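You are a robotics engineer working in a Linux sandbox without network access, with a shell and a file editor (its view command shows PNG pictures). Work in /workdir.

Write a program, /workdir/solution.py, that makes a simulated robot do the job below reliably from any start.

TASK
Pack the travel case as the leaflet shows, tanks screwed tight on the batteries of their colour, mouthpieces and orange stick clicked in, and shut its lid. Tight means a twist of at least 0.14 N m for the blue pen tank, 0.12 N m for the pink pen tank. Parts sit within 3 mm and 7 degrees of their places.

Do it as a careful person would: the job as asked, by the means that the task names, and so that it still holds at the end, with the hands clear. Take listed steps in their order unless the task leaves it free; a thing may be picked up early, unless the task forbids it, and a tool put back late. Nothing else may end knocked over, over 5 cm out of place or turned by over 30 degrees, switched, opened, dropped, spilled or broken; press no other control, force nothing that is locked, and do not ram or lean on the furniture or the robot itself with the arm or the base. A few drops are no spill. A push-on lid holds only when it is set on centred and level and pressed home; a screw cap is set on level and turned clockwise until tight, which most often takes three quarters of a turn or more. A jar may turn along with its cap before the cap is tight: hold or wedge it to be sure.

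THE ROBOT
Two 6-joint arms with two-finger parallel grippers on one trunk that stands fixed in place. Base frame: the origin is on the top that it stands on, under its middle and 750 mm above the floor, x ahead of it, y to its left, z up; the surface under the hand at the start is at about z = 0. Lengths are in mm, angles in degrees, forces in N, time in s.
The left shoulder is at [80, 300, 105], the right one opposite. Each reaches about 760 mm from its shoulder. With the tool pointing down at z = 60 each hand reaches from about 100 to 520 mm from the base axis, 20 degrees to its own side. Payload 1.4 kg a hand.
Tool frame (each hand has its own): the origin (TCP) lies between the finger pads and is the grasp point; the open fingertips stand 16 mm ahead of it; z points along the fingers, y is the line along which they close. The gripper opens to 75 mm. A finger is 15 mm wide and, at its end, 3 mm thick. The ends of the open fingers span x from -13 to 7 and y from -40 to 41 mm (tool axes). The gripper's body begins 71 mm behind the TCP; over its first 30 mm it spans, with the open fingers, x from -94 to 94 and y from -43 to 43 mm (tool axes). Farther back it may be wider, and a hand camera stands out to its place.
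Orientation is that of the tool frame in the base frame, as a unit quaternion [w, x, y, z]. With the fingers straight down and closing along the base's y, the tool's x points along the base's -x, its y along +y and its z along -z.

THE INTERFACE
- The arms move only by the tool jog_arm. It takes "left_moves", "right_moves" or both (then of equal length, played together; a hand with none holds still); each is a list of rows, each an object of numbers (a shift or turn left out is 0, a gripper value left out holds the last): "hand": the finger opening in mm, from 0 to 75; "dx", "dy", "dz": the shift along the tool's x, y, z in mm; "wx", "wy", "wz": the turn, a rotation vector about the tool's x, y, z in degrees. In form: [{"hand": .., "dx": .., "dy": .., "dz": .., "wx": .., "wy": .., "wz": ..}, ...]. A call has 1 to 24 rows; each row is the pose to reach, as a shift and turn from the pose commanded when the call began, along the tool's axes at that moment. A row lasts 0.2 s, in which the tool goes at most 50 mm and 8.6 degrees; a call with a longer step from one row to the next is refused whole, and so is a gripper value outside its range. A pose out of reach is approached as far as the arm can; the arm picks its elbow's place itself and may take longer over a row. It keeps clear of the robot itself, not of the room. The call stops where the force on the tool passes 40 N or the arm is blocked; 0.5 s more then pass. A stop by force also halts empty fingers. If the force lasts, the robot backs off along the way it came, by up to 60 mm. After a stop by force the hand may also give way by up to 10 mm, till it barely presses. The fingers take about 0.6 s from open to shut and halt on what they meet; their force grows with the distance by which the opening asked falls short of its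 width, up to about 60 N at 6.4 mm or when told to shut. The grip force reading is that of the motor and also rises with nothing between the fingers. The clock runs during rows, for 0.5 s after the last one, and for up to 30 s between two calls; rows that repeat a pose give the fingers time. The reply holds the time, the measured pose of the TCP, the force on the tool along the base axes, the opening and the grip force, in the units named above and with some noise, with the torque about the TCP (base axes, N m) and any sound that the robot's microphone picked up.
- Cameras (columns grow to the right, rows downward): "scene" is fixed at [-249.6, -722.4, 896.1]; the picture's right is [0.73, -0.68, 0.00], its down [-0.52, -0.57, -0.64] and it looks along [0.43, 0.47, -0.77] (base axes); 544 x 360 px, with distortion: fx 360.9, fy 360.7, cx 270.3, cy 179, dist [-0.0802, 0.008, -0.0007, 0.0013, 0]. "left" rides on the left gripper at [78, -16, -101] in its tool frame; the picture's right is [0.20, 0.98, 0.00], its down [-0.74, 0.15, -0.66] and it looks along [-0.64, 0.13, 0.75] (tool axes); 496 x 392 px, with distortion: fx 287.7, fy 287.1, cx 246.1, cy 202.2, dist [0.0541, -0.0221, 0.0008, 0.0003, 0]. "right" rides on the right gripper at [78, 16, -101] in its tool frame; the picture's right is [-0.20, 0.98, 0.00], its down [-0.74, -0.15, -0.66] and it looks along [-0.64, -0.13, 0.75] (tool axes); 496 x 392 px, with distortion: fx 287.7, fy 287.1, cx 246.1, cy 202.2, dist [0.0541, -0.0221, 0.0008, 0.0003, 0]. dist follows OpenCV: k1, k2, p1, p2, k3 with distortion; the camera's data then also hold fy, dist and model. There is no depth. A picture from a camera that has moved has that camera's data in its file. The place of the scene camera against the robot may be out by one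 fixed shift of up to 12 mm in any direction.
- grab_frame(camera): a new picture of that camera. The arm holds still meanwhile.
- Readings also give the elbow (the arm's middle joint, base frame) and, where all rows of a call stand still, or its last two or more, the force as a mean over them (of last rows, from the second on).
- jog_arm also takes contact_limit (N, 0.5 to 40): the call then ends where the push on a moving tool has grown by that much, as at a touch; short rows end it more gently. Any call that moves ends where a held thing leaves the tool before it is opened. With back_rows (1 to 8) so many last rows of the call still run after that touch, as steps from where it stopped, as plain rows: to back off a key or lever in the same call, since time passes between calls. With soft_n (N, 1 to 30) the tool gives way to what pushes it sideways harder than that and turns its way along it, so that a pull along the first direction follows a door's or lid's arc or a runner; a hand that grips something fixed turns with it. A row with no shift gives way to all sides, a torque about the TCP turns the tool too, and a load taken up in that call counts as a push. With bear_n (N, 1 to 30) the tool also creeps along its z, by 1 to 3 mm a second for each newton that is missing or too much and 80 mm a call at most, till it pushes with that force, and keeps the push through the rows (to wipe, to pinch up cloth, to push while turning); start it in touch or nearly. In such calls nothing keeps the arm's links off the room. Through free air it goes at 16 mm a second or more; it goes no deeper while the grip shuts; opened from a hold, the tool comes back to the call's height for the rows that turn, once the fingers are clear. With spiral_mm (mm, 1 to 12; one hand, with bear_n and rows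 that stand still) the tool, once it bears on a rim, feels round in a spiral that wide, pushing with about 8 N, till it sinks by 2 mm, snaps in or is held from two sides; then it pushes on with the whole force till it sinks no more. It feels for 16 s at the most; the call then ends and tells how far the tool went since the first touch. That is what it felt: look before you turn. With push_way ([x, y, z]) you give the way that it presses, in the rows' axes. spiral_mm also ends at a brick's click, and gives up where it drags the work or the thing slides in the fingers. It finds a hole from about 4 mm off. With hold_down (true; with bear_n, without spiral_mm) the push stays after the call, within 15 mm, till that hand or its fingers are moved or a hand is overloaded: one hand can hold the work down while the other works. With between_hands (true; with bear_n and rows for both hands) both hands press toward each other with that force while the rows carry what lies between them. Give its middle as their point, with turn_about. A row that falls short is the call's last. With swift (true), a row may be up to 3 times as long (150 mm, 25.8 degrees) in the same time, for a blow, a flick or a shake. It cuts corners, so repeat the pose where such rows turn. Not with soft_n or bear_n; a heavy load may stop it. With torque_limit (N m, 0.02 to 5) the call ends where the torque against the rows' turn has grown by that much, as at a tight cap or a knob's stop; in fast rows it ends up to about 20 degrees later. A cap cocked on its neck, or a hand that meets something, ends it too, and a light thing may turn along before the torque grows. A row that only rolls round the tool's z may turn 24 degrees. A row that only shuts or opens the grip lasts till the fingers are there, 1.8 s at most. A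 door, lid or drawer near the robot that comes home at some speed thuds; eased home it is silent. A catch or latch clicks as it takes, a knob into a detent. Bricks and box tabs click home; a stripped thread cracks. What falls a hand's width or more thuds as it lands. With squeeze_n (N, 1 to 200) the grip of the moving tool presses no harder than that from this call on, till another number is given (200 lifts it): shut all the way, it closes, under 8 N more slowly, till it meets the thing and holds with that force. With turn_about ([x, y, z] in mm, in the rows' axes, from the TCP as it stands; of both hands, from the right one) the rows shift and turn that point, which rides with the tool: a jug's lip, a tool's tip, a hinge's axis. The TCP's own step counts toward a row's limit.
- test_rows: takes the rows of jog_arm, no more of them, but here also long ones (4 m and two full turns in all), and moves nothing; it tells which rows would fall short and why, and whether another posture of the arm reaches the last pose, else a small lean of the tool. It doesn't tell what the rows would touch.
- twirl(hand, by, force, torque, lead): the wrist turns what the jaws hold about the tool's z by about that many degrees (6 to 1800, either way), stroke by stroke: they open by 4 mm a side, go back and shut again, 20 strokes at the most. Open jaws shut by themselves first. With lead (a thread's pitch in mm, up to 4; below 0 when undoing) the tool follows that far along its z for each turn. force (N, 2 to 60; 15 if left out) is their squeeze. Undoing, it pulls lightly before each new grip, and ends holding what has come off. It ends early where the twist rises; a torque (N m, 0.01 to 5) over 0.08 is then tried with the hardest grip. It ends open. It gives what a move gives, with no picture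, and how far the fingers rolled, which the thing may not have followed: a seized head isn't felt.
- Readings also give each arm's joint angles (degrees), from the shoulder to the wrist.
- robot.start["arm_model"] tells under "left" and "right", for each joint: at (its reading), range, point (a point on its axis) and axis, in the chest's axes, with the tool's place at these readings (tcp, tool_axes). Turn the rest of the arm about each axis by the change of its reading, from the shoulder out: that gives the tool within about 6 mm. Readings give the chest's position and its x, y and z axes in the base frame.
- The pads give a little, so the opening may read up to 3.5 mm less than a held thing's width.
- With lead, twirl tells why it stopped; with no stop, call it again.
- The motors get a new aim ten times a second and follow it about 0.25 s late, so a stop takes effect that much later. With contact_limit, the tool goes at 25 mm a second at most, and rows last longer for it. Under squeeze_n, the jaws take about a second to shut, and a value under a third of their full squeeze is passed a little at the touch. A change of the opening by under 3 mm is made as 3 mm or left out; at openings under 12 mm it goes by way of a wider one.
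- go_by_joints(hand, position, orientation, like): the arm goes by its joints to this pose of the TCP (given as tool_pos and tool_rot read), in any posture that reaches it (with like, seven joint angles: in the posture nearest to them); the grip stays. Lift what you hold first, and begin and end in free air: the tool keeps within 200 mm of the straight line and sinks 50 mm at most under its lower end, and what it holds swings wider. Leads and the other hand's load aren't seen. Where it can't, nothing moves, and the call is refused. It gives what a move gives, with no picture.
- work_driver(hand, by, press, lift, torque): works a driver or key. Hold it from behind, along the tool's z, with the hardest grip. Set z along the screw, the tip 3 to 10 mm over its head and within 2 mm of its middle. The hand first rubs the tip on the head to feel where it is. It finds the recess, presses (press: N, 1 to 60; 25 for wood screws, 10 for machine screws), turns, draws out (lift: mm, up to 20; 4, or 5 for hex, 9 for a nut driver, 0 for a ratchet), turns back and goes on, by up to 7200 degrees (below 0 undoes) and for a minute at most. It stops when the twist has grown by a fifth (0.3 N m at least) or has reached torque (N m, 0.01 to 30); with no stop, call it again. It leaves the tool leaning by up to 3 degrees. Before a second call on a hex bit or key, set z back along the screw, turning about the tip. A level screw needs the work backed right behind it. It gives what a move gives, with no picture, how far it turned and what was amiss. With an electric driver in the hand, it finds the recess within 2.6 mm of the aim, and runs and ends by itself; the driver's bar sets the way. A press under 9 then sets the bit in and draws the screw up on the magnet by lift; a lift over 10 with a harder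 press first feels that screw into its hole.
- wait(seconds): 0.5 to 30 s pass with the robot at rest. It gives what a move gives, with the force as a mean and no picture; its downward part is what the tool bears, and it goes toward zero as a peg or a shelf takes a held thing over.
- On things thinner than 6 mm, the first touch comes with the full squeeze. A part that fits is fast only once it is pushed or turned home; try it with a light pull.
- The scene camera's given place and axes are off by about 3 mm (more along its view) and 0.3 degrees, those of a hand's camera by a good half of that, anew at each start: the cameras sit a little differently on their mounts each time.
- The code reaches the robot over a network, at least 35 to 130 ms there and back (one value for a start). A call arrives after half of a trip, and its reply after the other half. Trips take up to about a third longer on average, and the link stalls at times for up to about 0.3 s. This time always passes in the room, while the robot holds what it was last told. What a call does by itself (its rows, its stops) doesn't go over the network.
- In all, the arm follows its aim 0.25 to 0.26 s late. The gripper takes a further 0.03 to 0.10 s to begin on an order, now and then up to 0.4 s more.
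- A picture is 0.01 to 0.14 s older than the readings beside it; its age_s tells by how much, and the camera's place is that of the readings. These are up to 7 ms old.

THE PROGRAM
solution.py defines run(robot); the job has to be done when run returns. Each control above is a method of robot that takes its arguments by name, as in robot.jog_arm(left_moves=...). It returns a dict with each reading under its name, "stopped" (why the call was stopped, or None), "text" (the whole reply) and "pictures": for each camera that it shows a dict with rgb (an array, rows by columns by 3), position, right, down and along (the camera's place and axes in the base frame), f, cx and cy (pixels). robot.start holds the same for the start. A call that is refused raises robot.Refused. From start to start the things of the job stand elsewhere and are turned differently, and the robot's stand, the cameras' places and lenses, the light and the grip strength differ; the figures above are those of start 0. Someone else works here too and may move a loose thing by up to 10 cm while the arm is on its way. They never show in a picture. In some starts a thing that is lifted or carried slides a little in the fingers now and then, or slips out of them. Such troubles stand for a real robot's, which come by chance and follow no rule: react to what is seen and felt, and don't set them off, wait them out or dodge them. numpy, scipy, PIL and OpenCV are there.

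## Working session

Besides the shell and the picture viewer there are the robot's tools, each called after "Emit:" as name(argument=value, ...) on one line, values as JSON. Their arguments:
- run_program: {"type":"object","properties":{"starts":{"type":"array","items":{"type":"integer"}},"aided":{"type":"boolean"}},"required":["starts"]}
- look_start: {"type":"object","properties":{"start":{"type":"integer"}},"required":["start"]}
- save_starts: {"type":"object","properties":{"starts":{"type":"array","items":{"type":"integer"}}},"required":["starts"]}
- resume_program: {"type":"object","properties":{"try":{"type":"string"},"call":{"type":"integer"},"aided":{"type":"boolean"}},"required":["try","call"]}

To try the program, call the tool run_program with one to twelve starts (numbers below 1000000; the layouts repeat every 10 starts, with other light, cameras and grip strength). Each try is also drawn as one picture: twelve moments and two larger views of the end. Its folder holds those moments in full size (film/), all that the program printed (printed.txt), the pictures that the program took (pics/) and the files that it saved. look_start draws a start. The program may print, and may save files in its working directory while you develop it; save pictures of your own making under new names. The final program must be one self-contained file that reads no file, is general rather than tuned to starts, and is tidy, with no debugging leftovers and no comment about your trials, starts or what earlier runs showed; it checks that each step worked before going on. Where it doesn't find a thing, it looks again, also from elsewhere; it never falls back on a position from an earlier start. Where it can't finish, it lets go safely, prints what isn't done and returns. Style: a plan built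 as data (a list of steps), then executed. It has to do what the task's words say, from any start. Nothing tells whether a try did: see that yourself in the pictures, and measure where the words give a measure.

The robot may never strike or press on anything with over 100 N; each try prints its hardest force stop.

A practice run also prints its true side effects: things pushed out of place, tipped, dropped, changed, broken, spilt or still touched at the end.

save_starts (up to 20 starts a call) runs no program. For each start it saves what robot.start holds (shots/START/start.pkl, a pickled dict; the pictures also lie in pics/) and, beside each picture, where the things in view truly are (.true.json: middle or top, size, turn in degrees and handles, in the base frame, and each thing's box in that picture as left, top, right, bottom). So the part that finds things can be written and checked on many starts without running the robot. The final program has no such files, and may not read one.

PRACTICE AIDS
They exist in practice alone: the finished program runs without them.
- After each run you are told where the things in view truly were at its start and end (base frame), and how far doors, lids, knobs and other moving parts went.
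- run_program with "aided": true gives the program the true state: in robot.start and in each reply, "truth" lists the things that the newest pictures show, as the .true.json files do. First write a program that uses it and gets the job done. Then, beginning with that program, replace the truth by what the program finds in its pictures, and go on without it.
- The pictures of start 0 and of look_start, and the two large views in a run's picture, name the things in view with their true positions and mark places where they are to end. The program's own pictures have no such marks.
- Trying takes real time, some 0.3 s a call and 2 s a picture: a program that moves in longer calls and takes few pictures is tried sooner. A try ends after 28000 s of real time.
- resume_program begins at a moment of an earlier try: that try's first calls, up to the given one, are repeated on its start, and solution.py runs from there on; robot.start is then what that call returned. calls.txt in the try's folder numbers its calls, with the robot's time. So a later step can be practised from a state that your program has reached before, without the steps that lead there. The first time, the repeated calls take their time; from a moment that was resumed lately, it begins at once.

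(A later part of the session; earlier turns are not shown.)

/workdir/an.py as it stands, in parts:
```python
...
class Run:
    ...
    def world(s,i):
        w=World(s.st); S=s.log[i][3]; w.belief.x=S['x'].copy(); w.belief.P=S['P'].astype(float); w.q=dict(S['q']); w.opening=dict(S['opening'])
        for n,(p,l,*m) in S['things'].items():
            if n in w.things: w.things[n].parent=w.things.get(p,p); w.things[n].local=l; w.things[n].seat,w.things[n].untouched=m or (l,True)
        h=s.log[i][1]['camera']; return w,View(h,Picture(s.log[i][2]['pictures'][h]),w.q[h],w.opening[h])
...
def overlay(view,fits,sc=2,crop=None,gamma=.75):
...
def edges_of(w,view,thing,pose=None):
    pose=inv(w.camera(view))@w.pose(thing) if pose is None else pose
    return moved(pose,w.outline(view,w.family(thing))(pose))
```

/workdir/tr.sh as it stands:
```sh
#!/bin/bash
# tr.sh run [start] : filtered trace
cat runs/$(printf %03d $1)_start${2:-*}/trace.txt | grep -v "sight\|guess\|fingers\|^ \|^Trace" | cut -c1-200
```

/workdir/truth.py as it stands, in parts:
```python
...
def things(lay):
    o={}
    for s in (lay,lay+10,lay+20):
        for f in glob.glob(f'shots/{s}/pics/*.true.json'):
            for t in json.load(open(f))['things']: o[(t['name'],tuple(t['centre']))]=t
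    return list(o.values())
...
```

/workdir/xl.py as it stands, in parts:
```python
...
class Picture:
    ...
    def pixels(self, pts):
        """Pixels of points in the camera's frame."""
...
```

Emit:
run_program(starts=[10,11,12,13,14,15,16,17,18,19], aided=true)

```text
start 10: the program ran to its end; ended at 1165 s after 752 calls; force stops 0; side effects: none; picture: runs/023_start10/film.png
truly, at the start (base frame, mm): travel case middle [213.0, -240.0, 11.0], turned -87.0 degrees; blue pen battery middle [207.0, 108.0, 41.0], turned -92.0 degrees; pink pen battery middle [205.0, 58.0, 41.0], turned -92.0 degrees; white wall plug middle [192.0, -17.0, 27.0], turned 178.0 degrees; short car plug middle [132.0, -492.0, 21.0], turned -178.0 degrees; tobacco refill middle [231.0, -511.0, 27.0], turned -88.0 degrees; brass pen coil middle [179.0, -421.0, 18.0], turned -88.0 degrees; menthol refill middle [227.0, -420.0, 27.0], turned -88.0 degrees; brass pen coil middle [180.0, -467.0, 18.0], turned -88.0 degrees; vanilla refill middle [229.0, -465.0, 27.0], turned -88.0 degrees; brass pen coil middle [182.0, -513.0, 18.0], turned -88.0 degrees; cherry refill middle [233.0, -557.0, 27.0], turned -88.0 degrees; brass pen coil middle [184.0, -559.0, 18.0], turned -88.0 degrees; blue pen tank middle [158.0, 60.0, 31.0], turned -92.0 degrees; pink pen tank middle [160.0, 110.0, 31.0], turned -92.0 degrees; orange charging stick middle [117.0, -14.0, 29.0], turned 178.0 degrees
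truly, at the end (base frame, mm): travel case middle [213.0, -240.0, 11.0], turned -87.0 degrees; white wall plug middle [228.0, -162.0, 23.0], turned -47.0 degrees; orange charging stick middle [229.0, -194.0, 23.0], turned 34.0 degrees; blue staff t-shirt middle [234.0, 350.0, 41.0], its own corners (two of the hem, then the upper outer ends) [[232.0, 481.0, 4.0], [257.0, 331.0, 2.0], [127.0, 446.0, 1.0], [298.0, 434.0, 1.0]], the middle of its top edge [208.0, 220.0, 7.0], 13% lying open; travel case lid middle [213.0, -240.0, 48.0], turned to -0.0 degrees (shut 0.0, open 112.0); refill holder middle [182.0, -490.0, 7.0], turned -88.0 degrees; travel case leaflet middle [514.0, 103.0, 133.0], turned -94.0 degrees; green towel middle [513.0, -532.0, 22.0], its own corners [[531.0, -416.0, 1.0], [486.0, -510.0, 1.0], [531.0, -682.0, 1.0], [633.0, -566.0, 1.0]], 22% lying open; pen parts holder middle [159.0, 39.0, 10.0], turned -92.0 degrees
truly, parts that move: travel case lid turns from 0 (shut) to 112 (open) degrees: 112 at the start, -0 to 112 on the way, -0 at the end

start 11: the program ran to its end; ended at 883 s after 632 calls; force stops 0; side effects: wall plug is still touched; picture: runs/023_start11/film.png
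truly, at the start (base frame, mm): travel case middle [216.0, -208.0, 11.0], turned -93.0 degrees; blue pen battery middle [215.0, 110.0, 41.0], turned -90.0 degrees; pink pen battery middle [215.0, 60.0, 41.0], turned -90.0 degrees; white wall plug middle [205.0, -15.0, 27.0], turned -180.0 degrees; short car plug middle [119.0, -474.0, 21.0], turned 161.0 degrees; tobacco refill middle [204.0, -527.0, 27.0], turned -109.0 degrees; menthol refill middle [234.0, -440.0, 27.0], turned -109.0 degrees; vanilla refill middle [219.0, -484.0, 27.0], turned -109.0 degrees; cherry refill middle [189.0, -571.0, 27.0], turned -109.0 degrees; blue pen tank middle [168.0, 60.0, 31.0], turned -90.0 degrees; pink pen tank middle [168.0, 110.0, 31.0], turned -90.0 degrees; orange charging stick middle [130.0, -15.0, 29.0], turned 180.0 degrees; travel case lid middle [352.0, -214.0, 88.0], turned to 112.0 degrees (shut 0.0, open 112.0); blue staff t-shirt middle [234.0, 350.0, 41.0], its own corners (two of the hem, then the upper outer ends) [[232.0, 481.0, 4.0], [257.0, 331.0, 2.0], [127.0, 446.0, 1.0], [298.0, 434.0, 1.0]], the middle of its top edge [208.0, 220.0, 7.0], 13% lying open; green towel middle [513.0, -532.0, 22.0], its own corners [[531.0, -416.0, 1.0], [486.0, -510.0, 1.0], [531.0, -682.0, 1.0], [633.0, -566.0, 1.0]], 22% lying open; travel case leaflet middle [485.0, 68.0, 133.0], turned -78.0 degrees
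truly, at the end (base frame, mm): travel case middle [216.0, -208.0, 11.0], turned -93.0 degrees; blue pen battery middle [165.0, -143.0, 20.0], turned 178.0 degrees; pink pen battery middle [196.0, -144.0, 20.0], turned 178.0 degrees; white wall plug middle [238.0, -131.0, 33.0], turned -101.0 degrees; short car plug middle [232.0, -234.0, 22.0], turned 177.0 degrees; tobacco refill middle [204.0, -527.0, 27.0], turned -109.0 degrees; menthol refill middle [234.0, -440.0, 27.0], turned -109.0 degrees; vanilla refill middle [219.0, -484.0, 27.0], turned -109.0 degrees; cherry refill middle [190.0, -571.0, 27.0], turned -109.0 degrees; blue pen tank middle [162.0, -198.0, 20.0], turned -3.0 degrees; pink pen tank middle [193.0, -200.0, 20.0], turned -3.0 degrees; orange charging stick middle [236.0, -162.0, 31.0], turned -102.0 degrees; travel case lid middle [352.0, -214.0, 88.0], turned to 112.0 degrees (shut 0.0, open 112.0); pen parts holder middle [170.0, 40.0, 10.0], turned -90.0 degrees; blue staff t-shirt middle [234.0, 350.0, 41.0], its own corners (two of the hem, then the upper outer ends) [[232.0, 481.0, 4.0], [257.0, 331.0, 2.0], [127.0, 446.0, 1.0], [298.0, 434.0, 1.0]], the middle of its top edge [208.0, 220.0, 7.0], 13% lying open; travel case leaflet middle [485.0, 68.0, 133.0], turned -78.0 degrees
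truly, parts that move: travel case lid turns from 0 (shut) to 112 (open) degrees: 112 at the start, 112 to 112 on the way, 112 at the end
line 1788, in run | line 1814, in experiment | line 1701, in pack_wall_plug | line 1547, in lay <run_path>.Trouble: the wall plug doesn't go into its pocket

start 12: the program ran to its end; ended at 604 s after 334 calls; force stops 0; side effects: pen pink is still touched; picture: runs/023_start12/film.png
truly, at the start (base frame, mm): travel case middle [195.0, 41.0, 11.0], turned 97.0 degrees; blue pen battery middle [181.0, -315.0, 41.0], turned 96.0 degrees; pink pen battery middle [176.0, -266.0, 41.0], turned 96.0 degrees; white wall plug middle [177.0, -190.0, 27.0], turned 6.0 degrees; short car plug middle [279.0, 288.0, 21.0], turned -5.0 degrees; tobacco refill middle [183.0, 319.0, 27.0], turned 85.0 degrees; brass pen coil middle [224.0, 223.0, 18.0], turned 85.0 degrees; menthol refill middle [176.0, 227.0, 27.0], turned 85.0 degrees; brass pen coil middle [228.0, 269.0, 18.0], turned 85.0 degrees; vanilla refill middle [179.0, 273.0, 27.0], turned 85.0 degrees; brass pen coil middle [232.0, 315.0, 18.0], turned 85.0 degrees; cherry refill middle [187.0, 365.0, 27.0], turned 85.0 degrees; brass pen coil middle [236.0, 361.0, 18.0], turned 85.0 degrees; blue pen tank middle [222.0, -260.0, 31.0], turned 96.0 degrees; pink pen tank middle [228.0, -310.0, 31.0], turned 96.0 degrees; orange charging stick middle [252.0, -181.0, 29.0], turned 6.0 degrees
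truly, at the end (base frame, mm): travel case middle [195.0, 41.0, 11.0], turned 97.0 degrees; blue pen battery middle [182.0, -315.0, 41.0], turned -144.0 degrees; pink pen battery middle [303.0, 55.0, 267.0], turned 157.0 degrees; white wall plug middle [177.0, -190.0, 27.0], turned 6.0 degrees; short car plug middle [279.0, 288.0, 21.0], turned -5.0 degrees; tobacco refill middle [183.0, 319.0, 27.0], turned 85.0 degrees; brass pen coil middle [224.0, 223.0, 18.0], turned 85.0 degrees; menthol refill middle [176.0, 227.0, 27.0], turned 85.0 degrees; brass pen coil middle [228.0, 269.0, 18.0], turned 85.0 degrees; vanilla refill middle [179.0, 273.0, 27.0], turned 85.0 degrees; brass pen coil middle [232.0, 315.0, 18.0], turned 85.0 degrees; cherry refill middle [187.0, 365.0, 27.0], turned 85.0 degrees; brass pen coil middle [236.0, 361.0, 18.0], turned 85.0 degrees; pink pen tank middle [276.0, 11.0, 288.0], turned -48.0 degrees; black mouthpiece middle [270.0, -255.0, 24.0], turned 96.0 degrees; orange charging stick middle [252.0, -181.0, 29.0], turned 6.0 degrees
line 1788, in run | line 1814, in experiment | line 1636, in screw_tank | line 1661, in tighten <run_path>.Trouble: the tank doesn't come tight

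start 13: the program ran to its end; ended at 1180 s after 799 calls; force stops 0; side effects: none; picture: runs/023_start13/film.png
truly, at the start (base frame, mm): travel case middle [201.0, -232.0, 11.0], turned -89.0 degrees; blue pen battery middle [231.0, 102.0, 41.0], turned -100.0 degrees; pink pen battery middle [222.0, 52.0, 41.0], turned -100.0 degrees; white wall plug middle [199.0, -19.0, 27.0], turned 170.0 degrees; short car plug middle [164.0, -499.0, 21.0], turned 180.0 degrees; tobacco refill middle [262.0, -523.0, 27.0], turned -90.0 degrees; brass pen coil middle [214.0, -431.0, 18.0], turned -90.0 degrees; menthol refill middle [263.0, -431.0, 27.0], turned -90.0 degrees; brass pen coil middle [213.0, -477.0, 18.0], turned -90.0 degrees; vanilla refill middle [262.0, -477.0, 27.0], turned -90.0 degrees; brass pen coil middle [213.0, -523.0, 18.0], turned -90.0 degrees; cherry refill middle [262.0, -569.0, 27.0], turned -90.0 degrees; brass pen coil middle [213.0, -569.0, 18.0], turned -90.0 degrees; blue pen tank middle [176.0, 61.0, 31.0], turned -100.0 degrees; black mouthpiece middle [138.0, 119.0, 24.0], turned -100.0 degrees; pink pen tank middle [185.0, 110.0, 31.0], turned -100.0 degrees
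truly, at the end (base frame, mm): travel case middle [201.0, -232.0, 11.0], turned -89.0 degrees; blue staff t-shirt middle [234.0, 350.0, 41.0], its own corners (two of the hem, then the upper outer ends) [[232.0, 481.0, 4.0], [257.0, 331.0, 2.0], [127.0, 446.0, 1.0], [298.0, 434.0, 1.0]], the middle of its top edge [208.0, 220.0, 7.0], 13% lying open; travel case lid middle [201.0, -232.0, 48.0], turned to -0.0 degrees (shut 0.0, open 112.0); refill holder middle [214.0, -500.0, 7.0], turned -90.0 degrees; travel case leaflet middle [455.0, 144.0, 133.0], turned -87.0 degrees; green towel middle [513.0, -532.0, 22.0], its own corners [[531.0, -416.0, 1.0], [486.0, -510.0, 1.0], [531.0, -682.0, 1.0], [633.0, -566.0, 1.0]], 22% lying open; pen parts holder middle [174.0, 41.0, 10.0], turned -101.0 degrees
truly, parts that move: travel case lid turns from 0 (shut) to 112 (open) degrees: -0 at the start, -0 to -0 on the way, -0 at the end

start 14: the program ran to its end; ended at 909 s after 640 calls; force stops 0; side effects: wall plug is still touched; picture: runs/023_start14/film.png
truly, at the start (base frame, mm): travel case middle [219.0, -231.0, 11.0], turned -90.0 degrees; blue pen battery middle [219.0, 120.0, 41.0], turned -84.0 degrees; pink pen battery middle [225.0, 70.0, 41.0], turned -84.0 degrees; white wall plug middle [223.0, -5.0, 27.0], turned -174.0 degrees; short car plug middle [132.0, -475.0, 21.0], turned 174.0 degrees; tobacco refill middle [227.0, -509.0, 27.0], turned -96.0 degrees; brass pen coil middle [189.0, -412.0, 18.0], turned -96.0 degrees; menthol refill middle [237.0, -417.0, 27.0], turned -96.0 degrees; brass pen coil middle [184.0, -458.0, 18.0], turned -96.0 degrees; vanilla refill middle [232.0, -463.0, 27.0],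 turned -96.0 degrees; brass pen coil middle [179.0, -503.0, 18.0], turned -96.0 degrees; brass pen coil middle [174.0, -549.0, 18.0], turned -96.0 degrees; blue pen tank middle [178.0, 65.0, 31.0], turned -84.0 degrees; pink pen tank middle [172.0, 115.0, 31.0], turned -84.0 degrees; orange charging stick middle [148.0, -14.0, 29.0], turned -174.0 degrees; blue staff t-shirt middle [234.0, 350.0, 41.0], its own corners (two of the hem, then the upper outer ends) [[232.0, 481.0, 4.0], [257.0, 331.0, 2.0], [127.0, 446.0, 1.0], [298.0, 434.0, 1.0]], the middle of its top edge [208.0, 220.0, 7.0], 13% lying open
truly, at the end (base frame, mm): travel case middle [219.0, -231.0, 11.0], turned -90.0 degrees; blue pen battery middle [164.0, -169.0, 20.0], turned 0.0 degrees; pink pen battery middle [196.0, -168.0, 20.0], turned -180.0 degrees; white wall plug middle [238.0, -153.0, 33.0], turned -112.0 degrees; short car plug middle [238.0, -255.0, 22.0], turned 180.0 degrees; tobacco refill middle [227.0, -509.0, 27.0], turned -96.0 degrees; brass pen coil middle [189.0, -412.0, 18.0], turned -96.0 degrees; menthol refill middle [237.0, -417.0, 27.0], turned -96.0 degrees; brass pen coil middle [184.0, -458.0, 18.0], turned -96.0 degrees; vanilla refill middle [232.0, -463.0, 27.0], turned -96.0 degrees; brass pen coil middle [179.0, -503.0, 18.0], turned -96.0 degrees; cherry refill middle [222.0, -554.0, 27.0], turned -96.0 degrees; brass pen coil middle [174.0, -549.0, 18.0], turned -96.0 degrees; blue pen tank middle [164.0, -225.0, 20.0], turned 0.0 degrees; pink pen tank middle [196.0, -224.0, 20.0], turned 0.0 degrees; orange charging stick middle [237.0, -185.0, 32.0], turned -97.0 degrees
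line 1788, in run | line 1814, in experiment | line 1701, in pack_wall_plug | line 1547, in lay <run_path>.Trouble: the wall plug doesn't go into its pocket

start 15: the program ran to its end; ended at 978 s after 652 calls; force stops 0; side effects: travel case is still touched; wall plug is still touched; picture: runs/023_start15/film.png
truly, at the start (base frame, mm): travel case middle [216.0, -238.0, 11.0], turned -97.0 degrees; blue pen battery middle [201.0, 110.0, 41.0], turned -91.0 degrees; pink pen battery middle [200.0, 60.0, 41.0], turned -91.0 degrees; white wall plug middle [188.0, -15.0, 27.0], turned 179.0 degrees; short car plug middle [165.0, -485.0, 21.0], turned -178.0 degrees; tobacco refill middle [263.0, -506.0, 27.0], turned -88.0 degrees; brass pen coil middle [212.0, -415.0, 18.0], turned -88.0 degrees; menthol refill middle [261.0, -414.0, 27.0], turned -88.0 degrees; brass pen coil middle [213.0, -461.0, 18.0], turned -88.0 degrees; vanilla refill middle [262.0, -460.0, 27.0], turned -88.0 degrees; brass pen coil middle [214.0, -507.0, 18.0], turned -88.0 degrees; cherry refill middle [265.0, -552.0, 27.0], turned -88.0 degrees; brass pen coil middle [216.0, -553.0, 18.0], turned -88.0 degrees; blue pen tank middle [153.0, 61.0, 31.0], turned -91.0 degrees; pink pen tank middle [154.0, 111.0, 31.0], turned -91.0 degrees; orange charging stick middle [113.0, -13.0, 29.0], turned 179.0 degrees
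truly, at the end (base frame, mm): travel case middle [216.0, -238.0, 11.0], turned -97.0 degrees; blue pen battery middle [169.0, -168.0, 20.0], turned -7.0 degrees; pink pen battery middle [202.0, -174.0, 20.0], turned 173.0 degrees; white wall plug middle [244.0, -164.0, 34.0], turned -106.0 degrees; short car plug middle [230.0, -265.0, 22.0], turned 173.0 degrees; tobacco refill middle [263.0, -506.0, 27.0], turned -88.0 degrees; brass pen coil middle [212.0, -415.0, 18.0], turned -88.0 degrees; menthol refill middle [261.0, -414.0, 27.0], turned -88.0 degrees; brass pen coil middle [213.0, -461.0, 18.0], turned -88.0 degrees; vanilla refill middle [262.0, -460.0, 27.0], turned -88.0 degrees; brass pen coil middle [214.0, -507.0, 18.0], turned -88.0 degrees; cherry refill middle [265.0, -552.0, 27.0], turned -88.0 degrees; brass pen coil middle [216.0, -553.0, 18.0], turned -88.0 degrees; blue pen tank middle [162.0, -223.0, 20.0], turned 173.0 degrees; pink pen tank middle [195.0, -229.0, 20.0], turned 173.0 degrees; orange charging stick middle [239.0, -196.0, 33.0], turned -96.0 degrees
truly, parts that move: travel case lid turns from 0 (shut) to 112 (open) degrees: 112 at the start, 112 to 112 on the way, 112 at the end
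line 1788, in run | line 1814, in experiment | line 1701, in pack_wall_plug | line 1547, in lay <run_path>.Trouble: the wall plug doesn't go into its pocket

start 16: the program ran to its end; ended at 785 s after 581 calls; force stops 0; side effects: mouthpiece is still touched; picture: runs/023_start16/film.png
truly, at the start (base frame, mm): travel case middle [211.0, -202.0, 11.0], turned -83.0 degrees; blue pen battery middle [215.0, 110.0, 41.0], turned -90.0 degrees; pink pen battery middle [215.0, 60.0, 41.0], turned -90.0 degrees; short car plug middle [151.0, -475.0, 21.0], turned 170.0 degrees; tobacco refill middle [244.0, -515.0, 27.0], turned -100.0 degrees; brass pen coil middle [212.0, -416.0, 18.0], turned -100.0 degrees; menthol refill middle [260.0, -424.0, 27.0], turned -100.0 degrees; brass pen coil middle [204.0, -461.0, 18.0], turned -100.0 degrees; vanilla refill middle [252.0, -470.0, 27.0], turned -100.0 degrees; brass pen coil middle [196.0, -507.0, 18.0], turned -100.0 degrees; cherry refill middle [236.0, -560.0, 27.0], turned -100.0 degrees; brass pen coil middle [188.0, -552.0, 18.0], turned -100.0 degrees; blue pen tank middle [168.0, 60.0, 31.0], turned -90.0 degrees; pink pen tank middle [168.0, 110.0, 31.0], turned -90.0 degrees; orange charging stick middle [130.0, -15.0, 29.0], turned 180.0 degrees; blue staff t-shirt middle [234.0, 350.0, 41.0], its own corners (two of the hem, then the upper outer ends) [[232.0, 481.0, 4.0], [257.0, 331.0, 2.0], [127.0, 446.0, 1.0], [298.0, 434.0, 1.0]], the middle of its top edge [208.0, 220.0, 7.0], 13% lying open
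truly, at the end (base frame, mm): travel case middle [211.0, -202.0, 11.0], turned -83.0 degrees; blue pen battery middle [218.0, 107.0, 41.0], turned 34.0 degrees; pink pen battery middle [216.0, 60.0, 41.0], turned 41.0 degrees; white wall plug middle [205.0, -15.0, 27.0], turned 180.0 degrees; short car plug middle [151.0, -475.0, 21.0], turned 170.0 degrees; tobacco refill middle [244.0, -515.0, 27.0], turned -100.0 degrees; brass pen coil middle [212.0, -416.0, 18.0], turned -100.0 degrees; menthol refill middle [260.0, -424.0, 27.0], turned -100.0 degrees; brass pen coil middle [204.0, -461.0, 18.0], turned -100.0 degrees; vanilla refill middle [252.0, -470.0, 27.0], turned -100.0 degrees; brass pen coil middle [196.0, -507.0, 18.0], turned -100.0 degrees; cherry refill middle [236.0, -560.0, 27.0], turned -100.0 degrees; brass pen coil middle [188.0, -552.0, 18.0], turned -100.0 degrees; blue pen tank middle [224.0, 101.0, 97.0], turned -156.0 degrees; black mouthpiece middle [221.0, 99.0, 130.0], turned -67.0 degrees; pink pen tank middle [216.0, 60.0, 97.0], turned -169.0 degrees
truly, parts that move: travel case lid turns from 0 (shut) to 112 (open) degrees: 112 at the start, 112 to 112 on the way, 112 at the end
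line 1788, in run | line 1814, in experiment | line 1666, in click_mouthpiece | line 1494, in insert <run_path>.Trouble: the blue mouthpiece doesn't go in

start 17: the program ran to its end; ended at 1315 s after 954 calls; force stops 0; side effects: none; picture: runs/023_start17/film.png
truly, at the start (base frame, mm): travel case middle [201.0, -70.0, 11.0], turned 86.0 degrees; blue pen battery middle [182.0, -415.0, 41.0], turned 88.0 degrees; pink pen battery middle [184.0, -365.0, 41.0], turned 88.0 degrees; white wall plug middle [197.0, -290.0, 27.0], turned -2.0 degrees; short car plug middle [272.0, 196.0, 21.0], turned 3.0 degrees; tobacco refill middle [173.0, 214.0, 27.0], turned 93.0 degrees; brass pen coil middle [227.0, 125.0, 18.0], turned 93.0 degrees; menthol refill middle [178.0, 122.0, 27.0], turned 93.0 degrees; vanilla refill middle [176.0, 168.0, 27.0], turned 93.0 degrees; cherry refill middle [171.0, 260.0, 27.0], turned 93.0 degrees; blue pen tank middle [231.0, -366.0, 31.0], turned 88.0 degrees; black mouthpiece middle [277.0, -418.0, 24.0], turned 88.0 degrees; pink pen tank middle [229.0, -416.0, 31.0], turned 88.0 degrees; black mouthpiece middle [279.0, -368.0, 24.0], turned 88.0 degrees; orange charging stick middle [272.0, -293.0, 29.0], turned -2.0 degrees; pen parts holder middle [230.0, -346.0, 10.0], turned 88.0 degrees
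truly, at the end (base frame, mm): travel case middle [201.0, -70.0, 11.0], turned 86.0 degrees; pen parts holder middle [230.0, -346.0, 10.0], turned 88.0 degrees; refill holder middle [223.0, 194.0, 7.0], turned 93.0 degrees; travel case lid middle [201.0, -70.0, 48.0], turned to -0.0 degrees (shut 0.0, open 112.0); blue staff t-shirt middle [166.0, -650.0, 41.0], its own corners (two of the hem, then the upper outer ends) [[168.0, -781.0, 4.0], [143.0, -631.0, 2.0], [273.0, -746.0, 1.0], [102.0, -734.0, 1.0]], the middle of its top edge [192.0, -520.0, 7.0], 13% lying open; travel case leaflet middle [-139.0, -375.0, 133.0], turned 93.0 degrees
truly, parts that move: travel case lid turns from 0 (shut) to 112 (open) degrees: 112 at the start, -0 to 112 on the way, -0 at the end

start 18: the program ran to its end; ended at 1174 s after 808 calls; force stops 0; side effects: none; picture: runs/023_start18/film.png
truly, at the start (base frame, mm): travel case middle [216.0, -203.0, 11.0], turned -97.0 degrees; blue pen battery middle [212.0, 111.0, 41.0], turned -95.0 degrees; pink pen battery middle [208.0, 61.0, 41.0], turned -95.0 degrees; white wall plug middle [192.0, -13.0, 27.0], turned 175.0 degrees; short car plug middle [163.0, -484.0, 21.0], turned 179.0 degrees; tobacco refill middle [261.0, -508.0, 27.0], turned -91.0 degrees; brass pen coil middle [213.0, -416.0, 18.0], turned -91.0 degrees; menthol refill middle [262.0, -416.0, 27.0], turned -91.0 degrees; brass pen coil middle [213.0, -462.0, 18.0], turned -91.0 degrees; vanilla refill middle [262.0, -462.0, 27.0], turned -91.0 degrees; brass pen coil middle [212.0, -508.0, 18.0], turned -91.0 degrees; cherry refill middle [261.0, -554.0, 27.0], turned -91.0 degrees; brass pen coil middle [212.0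, -554.0, 18.0], turned -91.0 degrees; blue pen tank middle [161.0, 65.0, 31.0], turned -95.0 degrees; black mouthpiece middle [117.0, 119.0, 24.0], turned -95.0 degrees; pink pen tank middle [165.0, 115.0, 31.0], turned -95.0 degrees
truly, at the end (base frame, mm): travel case middle [216.0, -203.0, 11.0], turned -97.0 degrees; blue staff t-shirt middle [234.0, 350.0, 41.0], its own corners (two of the hem, then the upper outer ends) [[232.0, 481.0, 4.0], [257.0, 331.0, 2.0], [127.0, 446.0, 1.0], [298.0, 434.0, 1.0]], the middle of its top edge [208.0, 220.0, 7.0], 13% lying open; travel case lid middle [216.0, -202.0, 48.0], turned to -0.0 degrees (shut 0.0, open 112.0); refill holder middle [213.0, -485.0, 7.0], turned -91.0 degrees; travel case leaflet middle [498.0, 154.0, 133.0], turned -95.0 degrees; green towel middle [513.0, -532.0, 22.0], its own corners [[531.0, -416.0, 1.0], [486.0, -510.0, 1.0], [531.0, -682.0, 1.0], [633.0, -566.0, 1.0]], 22% lying open; pen parts holder middle [162.0, 45.0, 10.0], turned -95.0 degrees
truly, parts that move: travel case lid turns from 0 (shut) to 112 (open) degrees: -0 at the start, -0 to -0 on the way, -0 at the end

start 19: the program ran to its end; ended at 1228 s after 800 calls; force stops 0; side effects: none; picture: runs/023_start19/film.png
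truly, at the start (base frame, mm): travel case middle [212.0, -239.0, 11.0], turned -93.0 degrees; blue pen battery middle [217.0, 118.0, 41.0], turned -87.0 degrees; pink pen battery middle [220.0, 68.0, 41.0], turned -87.0 degrees; white wall plug middle [213.0, -8.0, 27.0], turned -177.0 degrees; short car plug middle [128.0, -509.0, 21.0], turned -172.0 degrees; tobacco refill middle [229.0, -519.0, 27.0], turned -82.0 degrees; menthol refill middle [216.0, -428.0, 27.0], turned -82.0 degrees; vanilla refill middle [222.0, -473.0, 27.0], turned -82.0 degrees; cherry refill middle [235.0, -565.0, 27.0], turned -82.0 degrees; blue pen tank middle [173.0, 65.0, 31.0], turned -87.0 degrees; pink pen tank middle [170.0, 115.0, 31.0], turned -87.0 degrees; orange charging stick middle [138.0, -11.0, 29.0], turned -177.0 degrees; travel case lid middle [348.0, -247.0, 88.0], turned to 112.0 degrees (shut 0.0, open 112.0); blue staff t-shirt middle [234.0, 350.0, 41.0], its own corners (two of the hem, then the upper outer ends) [[232.0, 481.0, 4.0], [257.0, 331.0, 2.0], [127.0, 446.0, 1.0], [298.0, 434.0, 1.0]], the middle of its top edge [208.0, 220.0, 7.0], 13% lying open; travel case leaflet middle [465.0, 88.0, 133.0], turned -97.0 degrees; green towel middle [513.0, -532.0, 22.0], its own corners [[531.0, -416.0, 1.0], [486.0, -510.0, 1.0], [531.0, -682.0, 1.0], [633.0, -566.0, 1.0]], 22% lying open
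truly, at the end (base frame, mm): travel case middle [212.0, -239.0, 11.0], turned -93.0 degrees; white wall plug middle [235.0, -163.0, 23.0], turned -52.0 degrees; orange charging stick middle [233.0, -196.0, 23.0], turned 58.0 degrees; blue staff t-shirt middle [234.0, 350.0, 41.0], its own corners (two of the hem, then the upper outer ends) [[232.0, 481.0, 4.0], [257.0, 331.0, 2.0], [127.0, 446.0, 1.0], [298.0, 434.0, 1.0]], the middle of its top edge [208.0, 220.0, 7.0], 13% lying open; travel case lid middle [212.0, -239.0, 48.0], turned to -0.0 degrees (shut 0.0, open 112.0); refill holder middle [178.0, -503.0, 7.0], turned -82.0 degrees; green towel middle [513.0, -532.0, 22.0], its own corners [[531.0, -416.0, 1.0], [486.0, -510.0, 1.0], [531.0, -682.0, 1.0], [633.0, -566.0, 1.0]], 22% lying open; travel case leaflet middle [465.0, 88.0, 133.0], turned -97.0 degrees; pen parts holder middle [176.0, 45.0, 10.0], turned -87.0 degrees
truly, parts that move: travel case lid turns from 0 (shut) to 112 (open) degrees: 112 at the start, -0 to 112 on the way, -0 at the end
```

```bash
cd /workdir; for s in 11 10; do ./tr.sh 23 $s | awk '/===== 7/{f=1} /===== 9/{f=0} f' | head -42 | cut -c1-150; done
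```

```text
490 ===== 7 click_stick []
493 part stick 0.77 48 [0.05 0.18 0.00 0.21 0.06 0.11]
495 part stick 0.71 41 [0.00 0.11 0.00 -0.20 0.06 -0.11]
499 grip stick 9.00 [0.35 -0.00 39.01] [-0.08 0.00 -57.30]
501 load stick 1.00 22 [-0.29 -0.01 -0.08 0.16 -0.58 -0.08] [-0.24 -0.09 38.93] [0.50 0.16 -57.30]
503 part wall plug 0.85 69 [-0.10 -0.15 0.01 -0.34 0.15 -0.30]
503 load stick 0.86 18 [-0.39 -0.01 -0.18 0.07 -0.34 -0.03] [-0.22 -0.04 38.83] [0.25 0.07 -57.30]
505 part wall plug 0.82 64 [-0.13 -0.12 0.01 -0.44 -0.11 -0.42]
510 ready [0.66 -0.74]
511 sunk [0.58 -0.73 -0.94] [-0.90 3.60 0.00]
512 sunk [-0.23 0.01 -1.56] [-0.20 1.40 1.40]
513 sunk [0.16 0.13 -2.27] [0.00 1.70 3.50]
514 sunk [0.15 0.13 -2.57] [0.70 -4.50 6.10]
515 sunk [0.62 -0.93 -3.26] [0.60 -3.30 6.90]
516 sunk [0.03 -0.17 -4.09] [-0.30 0.30 5.00]
517 sunk [-0.02 -0.09 -5.13] [0.10 -1.10 6.90]
518 sunk [-0.03 0.20 -5.82] [0.20 -2.40 9.50]
519 sunk [-0.11 0.09 -6.16] [-0.30 -0.60 8.00]
520 sunk [-0.02 -0.19 -6.26] [0.30 -0.80 8.10]
521 sunk [0.08 0.10 -6.66] [0.30 -0.30 10.70]
522 sunk [0.14 -0.90 -7.00] [-1.80 4.80 9.10]
523 sunk [-0.06 0.13 -7.43] [-0.60 -1.40 12.30]
524 sunk [-0.18 0.18 -8.20] [-0.80 1.80 13.00]
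525 sunk [-0.08 0.14 -8.42] [-1.80 -1.20 15.00]
526 sunk [-0.32 0.51 -8.66] [-1.50 -0.80 15.30]
527    ! jog_arm [[heard snap]]
529 sunk [-0.10 -1.26 -9.92] [-0.10 0.20 -3.20]
531 load wall plug 0.96 77 [0.31 0.05 -0.12 0.28 -0.91 0.51] [-1.12 -0.37 75.60] [1.16 0.36 -57.29]
531 ===== 8 pack_wall_plug []
531 lean 0
531 meet 67.70 29.88 74
533 load wall plug 0.94 75 [0.10 0.05 -0.12 0.28 -0.99 0.21] [-1.41 -0.36 75.60] [1.24 0.35 -57.29]
535 offered 0.67 75 [0.20 0.44 -2.51 0.42 -0.12 -0.48]
537 offered 0.71 77 [0.66 3.01 -0.50 0.44 -0.54 -0.09]
539 offered 0.83 90 [-0.40 -0.95 0.89 1.46 0.65 -0.91]
545 taken 29.60 [-30.95 -0.00 17.32] [57.30 0.00 -0.22] [-0.40 0.30 0.00]
550 load wall plug 0.81 76 [-0.65 -0.10 -1.84 -0.36 3.02 1.12] [-31.17 -0.65 17.11] [57.20 1.11 -3.24]
553 load wall plug 0.66 62 [-0.82 -0.15 -1.80 0.01 2.67 0.99] [-31.39 -0.68 16.96] [57.22 0.99 -2.90]
555 load wall plug 0.65 61 [-1.04 -0.12 -1.46 -0.17 2.60 0.79] [-31.62 -0.52 17.26] [57.23 0.79 -2.82]
560 ready [0.37 0.06]
560 at [[0.26 -0.05 12.08] [0.26 0.34 11.77]] [-1.30 -0.50 -0.90]
561 at [[-1.14 1.01 8.45] [-1.14 1.22 8.39]] [0.20 0.30 8.60]
464 ===== 7 click_stick []
467 part stick 0.69 43 [0.04 0.08 -0.00 -0.32 -0.06 0.11]
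469 part stick 0.80 47 [0.02 -0.14 0.01 -0.55 -0.07 -0.48]
477 grip stick 9.20 [0.44 0.00 37.47] [-0.32 -0.00 -57.30]
479 load stick 1.00 21 [0.34 0.06 0.19 0.06 -0.05 0.06] [0.76 0.03 37.66] [-0.27 0.06 -57.30]
481 part wall plug 0.92 79 [0.01 -0.16 0.01 -0.31 -0.28 -0.34]
481 load stick 0.95 20 [0.35 0.06 0.20 0.08 -0.17 0.02] [0.71 0.02 37.67] [-0.15 0.08 -57.30]
483 part wall plug 0.93 70 [-0.04 -0.12 0.01 -0.18 -0.27 -0.40]
484 ready [0.20 0.74]
485 sunk [0.48 0.20 -1.86] [0.40 -2.40 1.30]
486 sunk [0.23 0.30 -2.67] [-0.10 -2.10 3.30]
487 sunk [0.10 -0.12 -3.26] [-0.30 -0.20 2.30]
488 sunk [-0.05 -0.16 -3.65] [-0.80 1.10 2.60]
489 sunk [0.38 -0.27 -3.87] [-0.20 1.40 4.20]
490 sunk [0.29 0.53 -4.98] [0.80 -2.60 8.00]
491 sunk [0.44 -0.01 -5.55] [-1.20 2.50 5.00]
492 sunk [0.74 -0.90 -6.02] [0.10 0.10 8.10]
493 sunk [0.62 -0.48 -5.91] [1.90 -3.80 9.40]
494 sunk [0.02 0.70 -6.36] [0.10 -1.70 10.00]
495 sunk [0.12 0.69 -7.06] [-2.20 4.40 9.00]
496 sunk [0.12 0.40 -7.46] [-2.30 1.80 10.10]
497 sunk [0.16 0.66 -7.75] [0.20 -3.20 14.10]
498 sunk [0.23 0.23 -7.93] [-1.30 1.20 12.20]
499 sunk [0.23 0.23 -8.03] [-1.20 -0.80 14.30]
500    ! jog_arm [[heard snap]]
500 sunk [0.35 0.05 -12.34] [-2.10 2.80 12.40]
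502 sunk [-0.03 0.13 -10.44] [-0.60 0.30 -0.20]
504 load wall plug 0.89 71 [0.33 0.04 -0.25 0.26 -1.08 0.75] [-0.07 -0.28 74.32] [0.92 0.34 -57.29]
504 ===== 8 pack_wall_plug []
504 lean 0
504 meet 66.14 28.36 53
506 load wall plug 0.85 68 [0.09 0.10 -0.42 0.20 -0.70 0.97] [0.12 -0.14 74.16] [0.55 0.28 -57.30]
508 offered 0.78 84 [1.15 1.12 0.10 0.17 -0.46 -0.00]
510 offered 0.69 76 [0.53 1.10 -1.69 0.93 -0.27 -0.28]
512 offered 0.71 78 [-0.64 -1.74 -2.19 0.43 0.17 -0.11]
518 taken 29.20 [-31.43 -0.00 16.87] [57.30 0.00 0.27] [0.90 1.50 0.80]
523 load wall plug 0.86 84 [0.46 -0.13 -0.51 0.21 3.33 0.35] [-30.52 -0.34 18.18] [57.22 0.35 -3.06]
526 load wall plug 0.66 65 [0.41 0.00 -0.32 0.13 3.01 -0.15] [-30.62 0.07 18.20] [57.23 -0.15 -2.75]
528 load wall plug 0.62 61 [0.37 -0.09 -0.31 0.01 2.96 -0.04] [-30.66 -0.07 18.18] [57.24 -0.04 -2.70]
529 ready [0.36 -0.44]
529 at [[0.19 0.17 11.41] [0.19 0.05 11.50]] [0.00 1.00 2.00]
530 at [[-1.09 0.41 -0.40] [-1.09 0.71 -0.33]] [3.80 2.50 3.80]
```

```bash
cd /workdir; for s in 11 14 15 10 13 17 18 19; do echo "-- $s"; ./tr.sh 23 $s | awk '/===== 8/{f=1} /===== 9/{f=0} f' | grep "taken\| at \|lies\|load" | sed -n '2,100p' | awk '/taken/{print} /load/{l=$0} / at /{n++; if(n==1) print l; if(n<=4) print} /lies/{print l; print} END{print n}'| cut -c1-130; done; python3 - <<'E'
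from an import *
r=Run(23,11)
ii=[i for i in r.pics if 536<=i<=572]
print(ii)
ims=[]
for i in [ii[1],ii[2],ii[4],ii[5]]:
    w,v=r.world(i); p=w.things['wall plug']
    ims.append(overlay(v,[edges_of(w,v,p)],2,(110,110,390,350)))
cv2.imwrite('v/a.png',cv2.cvtColor(np.vstack([np.hstack(ims[:2]),np.hstack(ims[2:])]),cv2.COLOR_RGB2BGR))
E
```

```text
-- 11
545 taken 29.60 [-30.95 -0.00 17.32] [57.30 0.00 -0.22] [-0.40 0.30 0.00]
555 load wall plug 0.65 61 [-1.04 -0.12 -1.46 -0.17 2.60 0.79] [-31.62 -0.52 17.26] [57.23 0.79 -2.82]
560 at [[0.26 -0.05 12.08] [0.26 0.34 11.77]] [-1.30 -0.50 -0.90]
561 at [[-1.14 1.01 8.45] [-1.14 1.22 8.39]] [0.20 0.30 8.60]
562 at [[-1.28 0.71 8.51] [-1.28 0.72 8.13]] [0.90 1.20 10.60]
564 at [[-0.57 1.23 8.74] [-0.57 1.55 8.31]] [-0.20 0.90 11.60]
32
-- 14
553 taken 29.20 [-30.67 0.00 17.07] [57.30 -0.00 -0.19] [0.50 0.10 1.30]
563 load wall plug 0.69 65 [-0.13 -0.19 -1.52 -0.32 -0.22 -1.47] [-30.81 0.63 15.43] [57.28 -1.47 0.03]
568 at [[-0.47 0.25 12.10] [-0.47 -0.11 12.38]] [0.20 0.00 0.70]
569 at [[-1.04 0.74 7.81] [-1.05 0.40 7.87]] [0.90 1.60 10.60]
570 at [[-0.38 0.79 8.03] [-0.38 0.55 7.57]] [1.00 1.50 11.20]
572 at [[-0.17 0.87 7.12] [-0.21 0.43 9.48]] [-0.90 -0.80 11.60]
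32
-- 15
572 taken 29.10 [-31.12 0.00 17.39] [57.30 -0.00 -0.10] [-0.80 0.00 -0.70]
581 load wall plug 0.68 64 [-0.48 -0.09 -1.39 -0.28 1.35 -0.72] [-31.42 0.33 16.73] [57.28 -0.72 -1.44]
586 at [[0.01 -0.43 11.54] [0.01 -0.21 11.58]] [-0.60 -0.50 0.30]
587 at [[-1.43 1.65 7.78] [-1.43 1.34 7.54]] [-0.20 -0.40 6.40]
588 at [[-1.04 1.80 7.68] [-1.04 1.49 7.44]] [0.40 1.60 8.90]
590 at [[-1.13 1.83 7.91] [-1.13 1.56 7.48]] [0.70 2.30 12.30]
32
-- 10
518 taken 29.20 [-31.43 -0.00 16.87] [57.30 0.00 0.27] [0.90 1.50 0.80]
528 load wall plug 0.62 61 [0.37 -0.09 -0.31 0.01 2.96 -0.04] [-30.66 -0.07 18.18] [57.24 -0.04 -2.70]
529 at [[0.19 0.17 11.41] [0.19 0.05 11.50]] [0.00 1.00 2.00]
530 at [[-1.09 0.41 -0.40] [-1.09 0.71 -0.33]] [3.80 2.50 3.80]
530 at [[-1.09 0.41 -0.40] [-1.09 0.71 -0.33]] [3.80 2.50 3.80]
531 at [[-1.07 -0.04 -0.10] [-1.08 0.57 -0.65]] [3.80 2.50 3.80]
531 load wall plug 0.87 45 [0.13 -0.21 -0.13 -0.09 2.44 -0.33] [-30.98 -0.01 18.07] [57.26 -0.34 -2.17]
537 lies 0.85 81 [[-0.27 0.48 -2.45] [-0.47 0.30 3.02]]
5
-- 13
548 taken 29.10 [-30.64 0.00 16.82] [57.30 -0.00 -0.12] [-0.20 -0.50 0.30]
558 load wall plug 0.60 57 [-0.12 -0.28 -0.45 -0.22 3.44 0.16] [-30.30 -0.34 18.20] [57.19 0.15 -3.56]
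560 at [[-0.32 0.20 12.54] [-0.32 0.21 12.42]] [1.30 1.30 -0.30]
561 at [[-0.63 0.34 0.26] [-0.63 0.34 0.33]] [0.00 -0.10 4.50]
561 at [[-0.63 0.34 0.26] [-0.63 0.34 0.33]] [0.00 -0.10 4.50]
562 at [[-0.51 0.32 0.70] [-0.51 0.97 0.40]] [0.00 -0.10 4.50]
562 load wall plug 0.93 50 [-0.33 -0.26 -0.41 -0.14 3.11 -0.30] [-30.55 -0.08 18.06] [57.21 -0.30 -3.23]
568 lies 0.97 72 [[-0.78 0.47 -2.68] [-0.93 1.25 2.04]]
5
-- 17
711 taken 29.40 [-29.57 0.00 25.99] [55.02 -0.00 -16.00] [-0.90 1.20 0.50]
721 load wall plug 0.58 53 [-0.97 0.14 -0.90 -0.08 1.74 0.48] [-30.04 -0.08 25.98] [54.51 0.44 -17.67]
722 at [[-0.08 0.17 11.05] [-0.08 0.09 11.22]] [3.10 -9.20 1.40]
723 at [[0.12 0.59 10.03] [0.11 0.37 9.26]] [0.50 -0.90 5.40]
724 at [[-0.23 -0.27 4.14] [-0.23 -0.15 4.31]] [0.20 1.60 0.20]
726 at [[-1.20 -0.29 2.28] [-1.21 0.63 1.43]] [0.10 0.30 3.60]
726 load wall plug 0.86 43 [-1.10 0.09 -0.87 -0.09 1.20 -0.29] [-30.32 0.26 25.73] [54.67 -0.30 -17.15]
732 lies 0.91 70 [[-0.12 0.46 -1.01] [-0.19 0.50 2.13]]
5
-- 18
566 taken 29.00 [-30.53 -0.00 17.56] [57.30 0.00 -0.39] [-0.50 -0.10 0.20]
576 load wall plug 0.62 60 [-0.17 -0.21 -1.29 -0.23 1.15 -0.44] [-30.54 0.05 16.88] [57.28 -0.44 -1.54]
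581 at [[0.38 -0.34 11.82] [0.38 -0.36 12.21]] [-0.40 -1.50 0.40]
582 at [[-0.35 0.71 0.06] [-0.35 0.58 -0.10]] [-0.40 -0.20 1.90]
582 at [[-0.35 0.71 0.06] [-0.35 0.58 -0.10]] [-0.40 -0.20 1.90]
583 at [[-0.88 0.30 -0.61] [-0.88 0.40 0.17]] [-0.40 -0.20 1.90]
583 load wall plug 0.92 48 [-0.40 -0.29 -0.78 0.06 1.91 -0.47] [-30.66 -0.05 17.79] [57.25 -0.46 -2.30]
589 lies 0.93 68 [[-0.86 0.43 -2.99] [-0.99 0.63 1.27]]
5
-- 19
541 taken 29.20 [-30.83 -0.00 17.62] [57.30 0.00 -0.02] [1.40 -0.40 1.70]
551 load wall plug 0.63 62 [-0.03 -0.20 -0.78 -0.26 2.82 0.80] [-30.45 -0.59 18.35] [57.22 0.79 -2.84]
555 at [[0.42 0.08 12.16] [0.42 -0.21 12.27]] [0.90 0.90 0.70]
556 at [[0.08 -0.68 9.20] [0.08 -0.76 9.20]] [0.20 0.70 11.10]
557 at [[0.27 -0.58 9.01] [0.27 -0.65 9.00]] [0.60 0.90 14.00]
559 at [[0.99 -0.11 9.34] [0.98 -0.15 10.31]] [-1.50 0.80 15.60]
566 load wall plug 0.90 47 [-0.33 -0.22 -0.50 -0.25 2.47 -0.16] [-30.80 -0.10 18.44] [57.25 -0.17 -2.49]
572 lies 0.94 88 [[-0.14 0.24 -2.23] [-0.32 0.63 2.94]]
9
[536, 538, 549, 552, 554, 563, 565]
```

View /workdir/v/a.png

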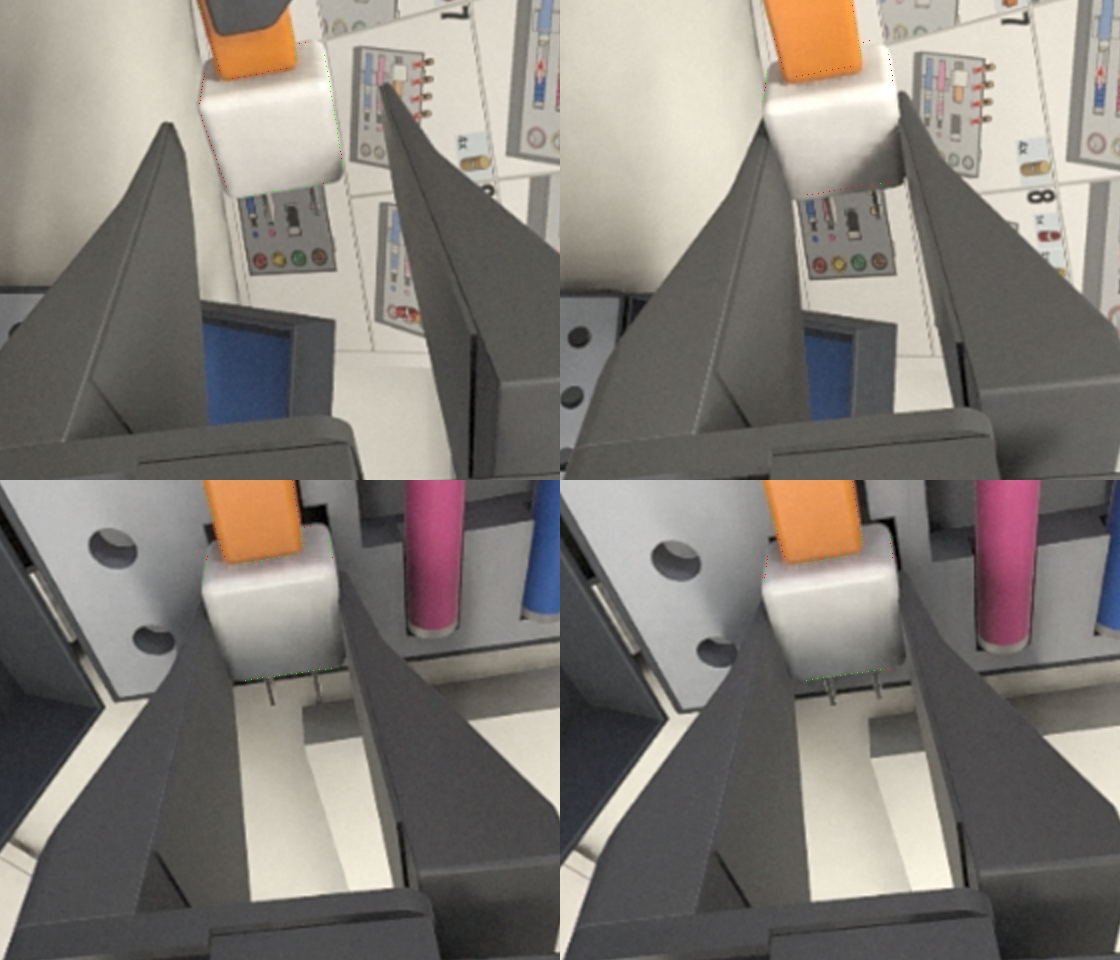

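```bash
cd /workdir; cat tune.py; python3 - <<'E'
from an import *
ims=[]
for s,k in ((13,567),(19,571),(17,731)):
    r=Run(23,s)
    i=[i for i in r.pics if i<=k][-1]
    w,v=r.world(i); p=w.things['wall plug']
    if s==13: print([t for t in r.log[i][2]['truth'] if 'plug' in t['name'] or 'stick' in t['name']])
    E=edges_of(w,v,p); uv=v.pic.pixels(E[:,:3]); c=((uv.min(0)+uv.max(0))/2).astype(int)
    ims.append(overlay(v,[E],4,(c[0]-50,c[1]-65,c[0]+50,c[1]+75)))
cv2.imwrite('v/a.png',cv2.cvtColor(np.hstack(ims),cv2.COLOR_RGB2BGR))
E
```

```text
from an import *
import xl
def quality(w,v,t,pivot,play):
    f=w.fit_part(v,t,t.local,pivot,play,reaches=(6,4,3,2.5))
    E=edges_of(w,v,t,inv(w.camera(v))@w.pose(t.parent)@f.local)
    if len(E)<6: return 0,f
    p,n,wt=find_edges(v.pic,E,2.5); m=np.sum((p-v.pic.pixels(E[:,:3]))*n,1)
    return np.mean((wt>0)*np.exp(-.5*(m/.5)**2))-.004*np.sum((f.miss/play)**2),f
def descend(cost,p,steps,rounds=3):
    best=cost(p); print('start',best)
    for r in range(rounds):
        for k,s in steps.items():
            s=s/(1+r*.7)
            for sign in (1,-1):
                moved_=False
                while True:
                    q=dict(p); q[k]+=sign*s; c=cost(q)
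                    if c>best+1e-4: p,best,moved_=q,c,True
                    else: break
                if moved_: break
        print(round(best,3),{k:round(x,2) for k,x in p.items()})
    return p
[{'name': 'white wall plug', 'centre': [218.0, -155.0, 23.0], 'size': [22.0, 30.0, 46.0], 'yaw': -42.0, 'tilt': 90, 'foot_top_z': [12.0, 34.0]}, {'name': 'short car plug', 'centre': [221.0, -256.0, 22.0], 'size': [21.0, 21.0, 50.0], 'yaw': -179.0, 'tilt': 90, 'foot_top_z': [10.0, 34.0]}]
```

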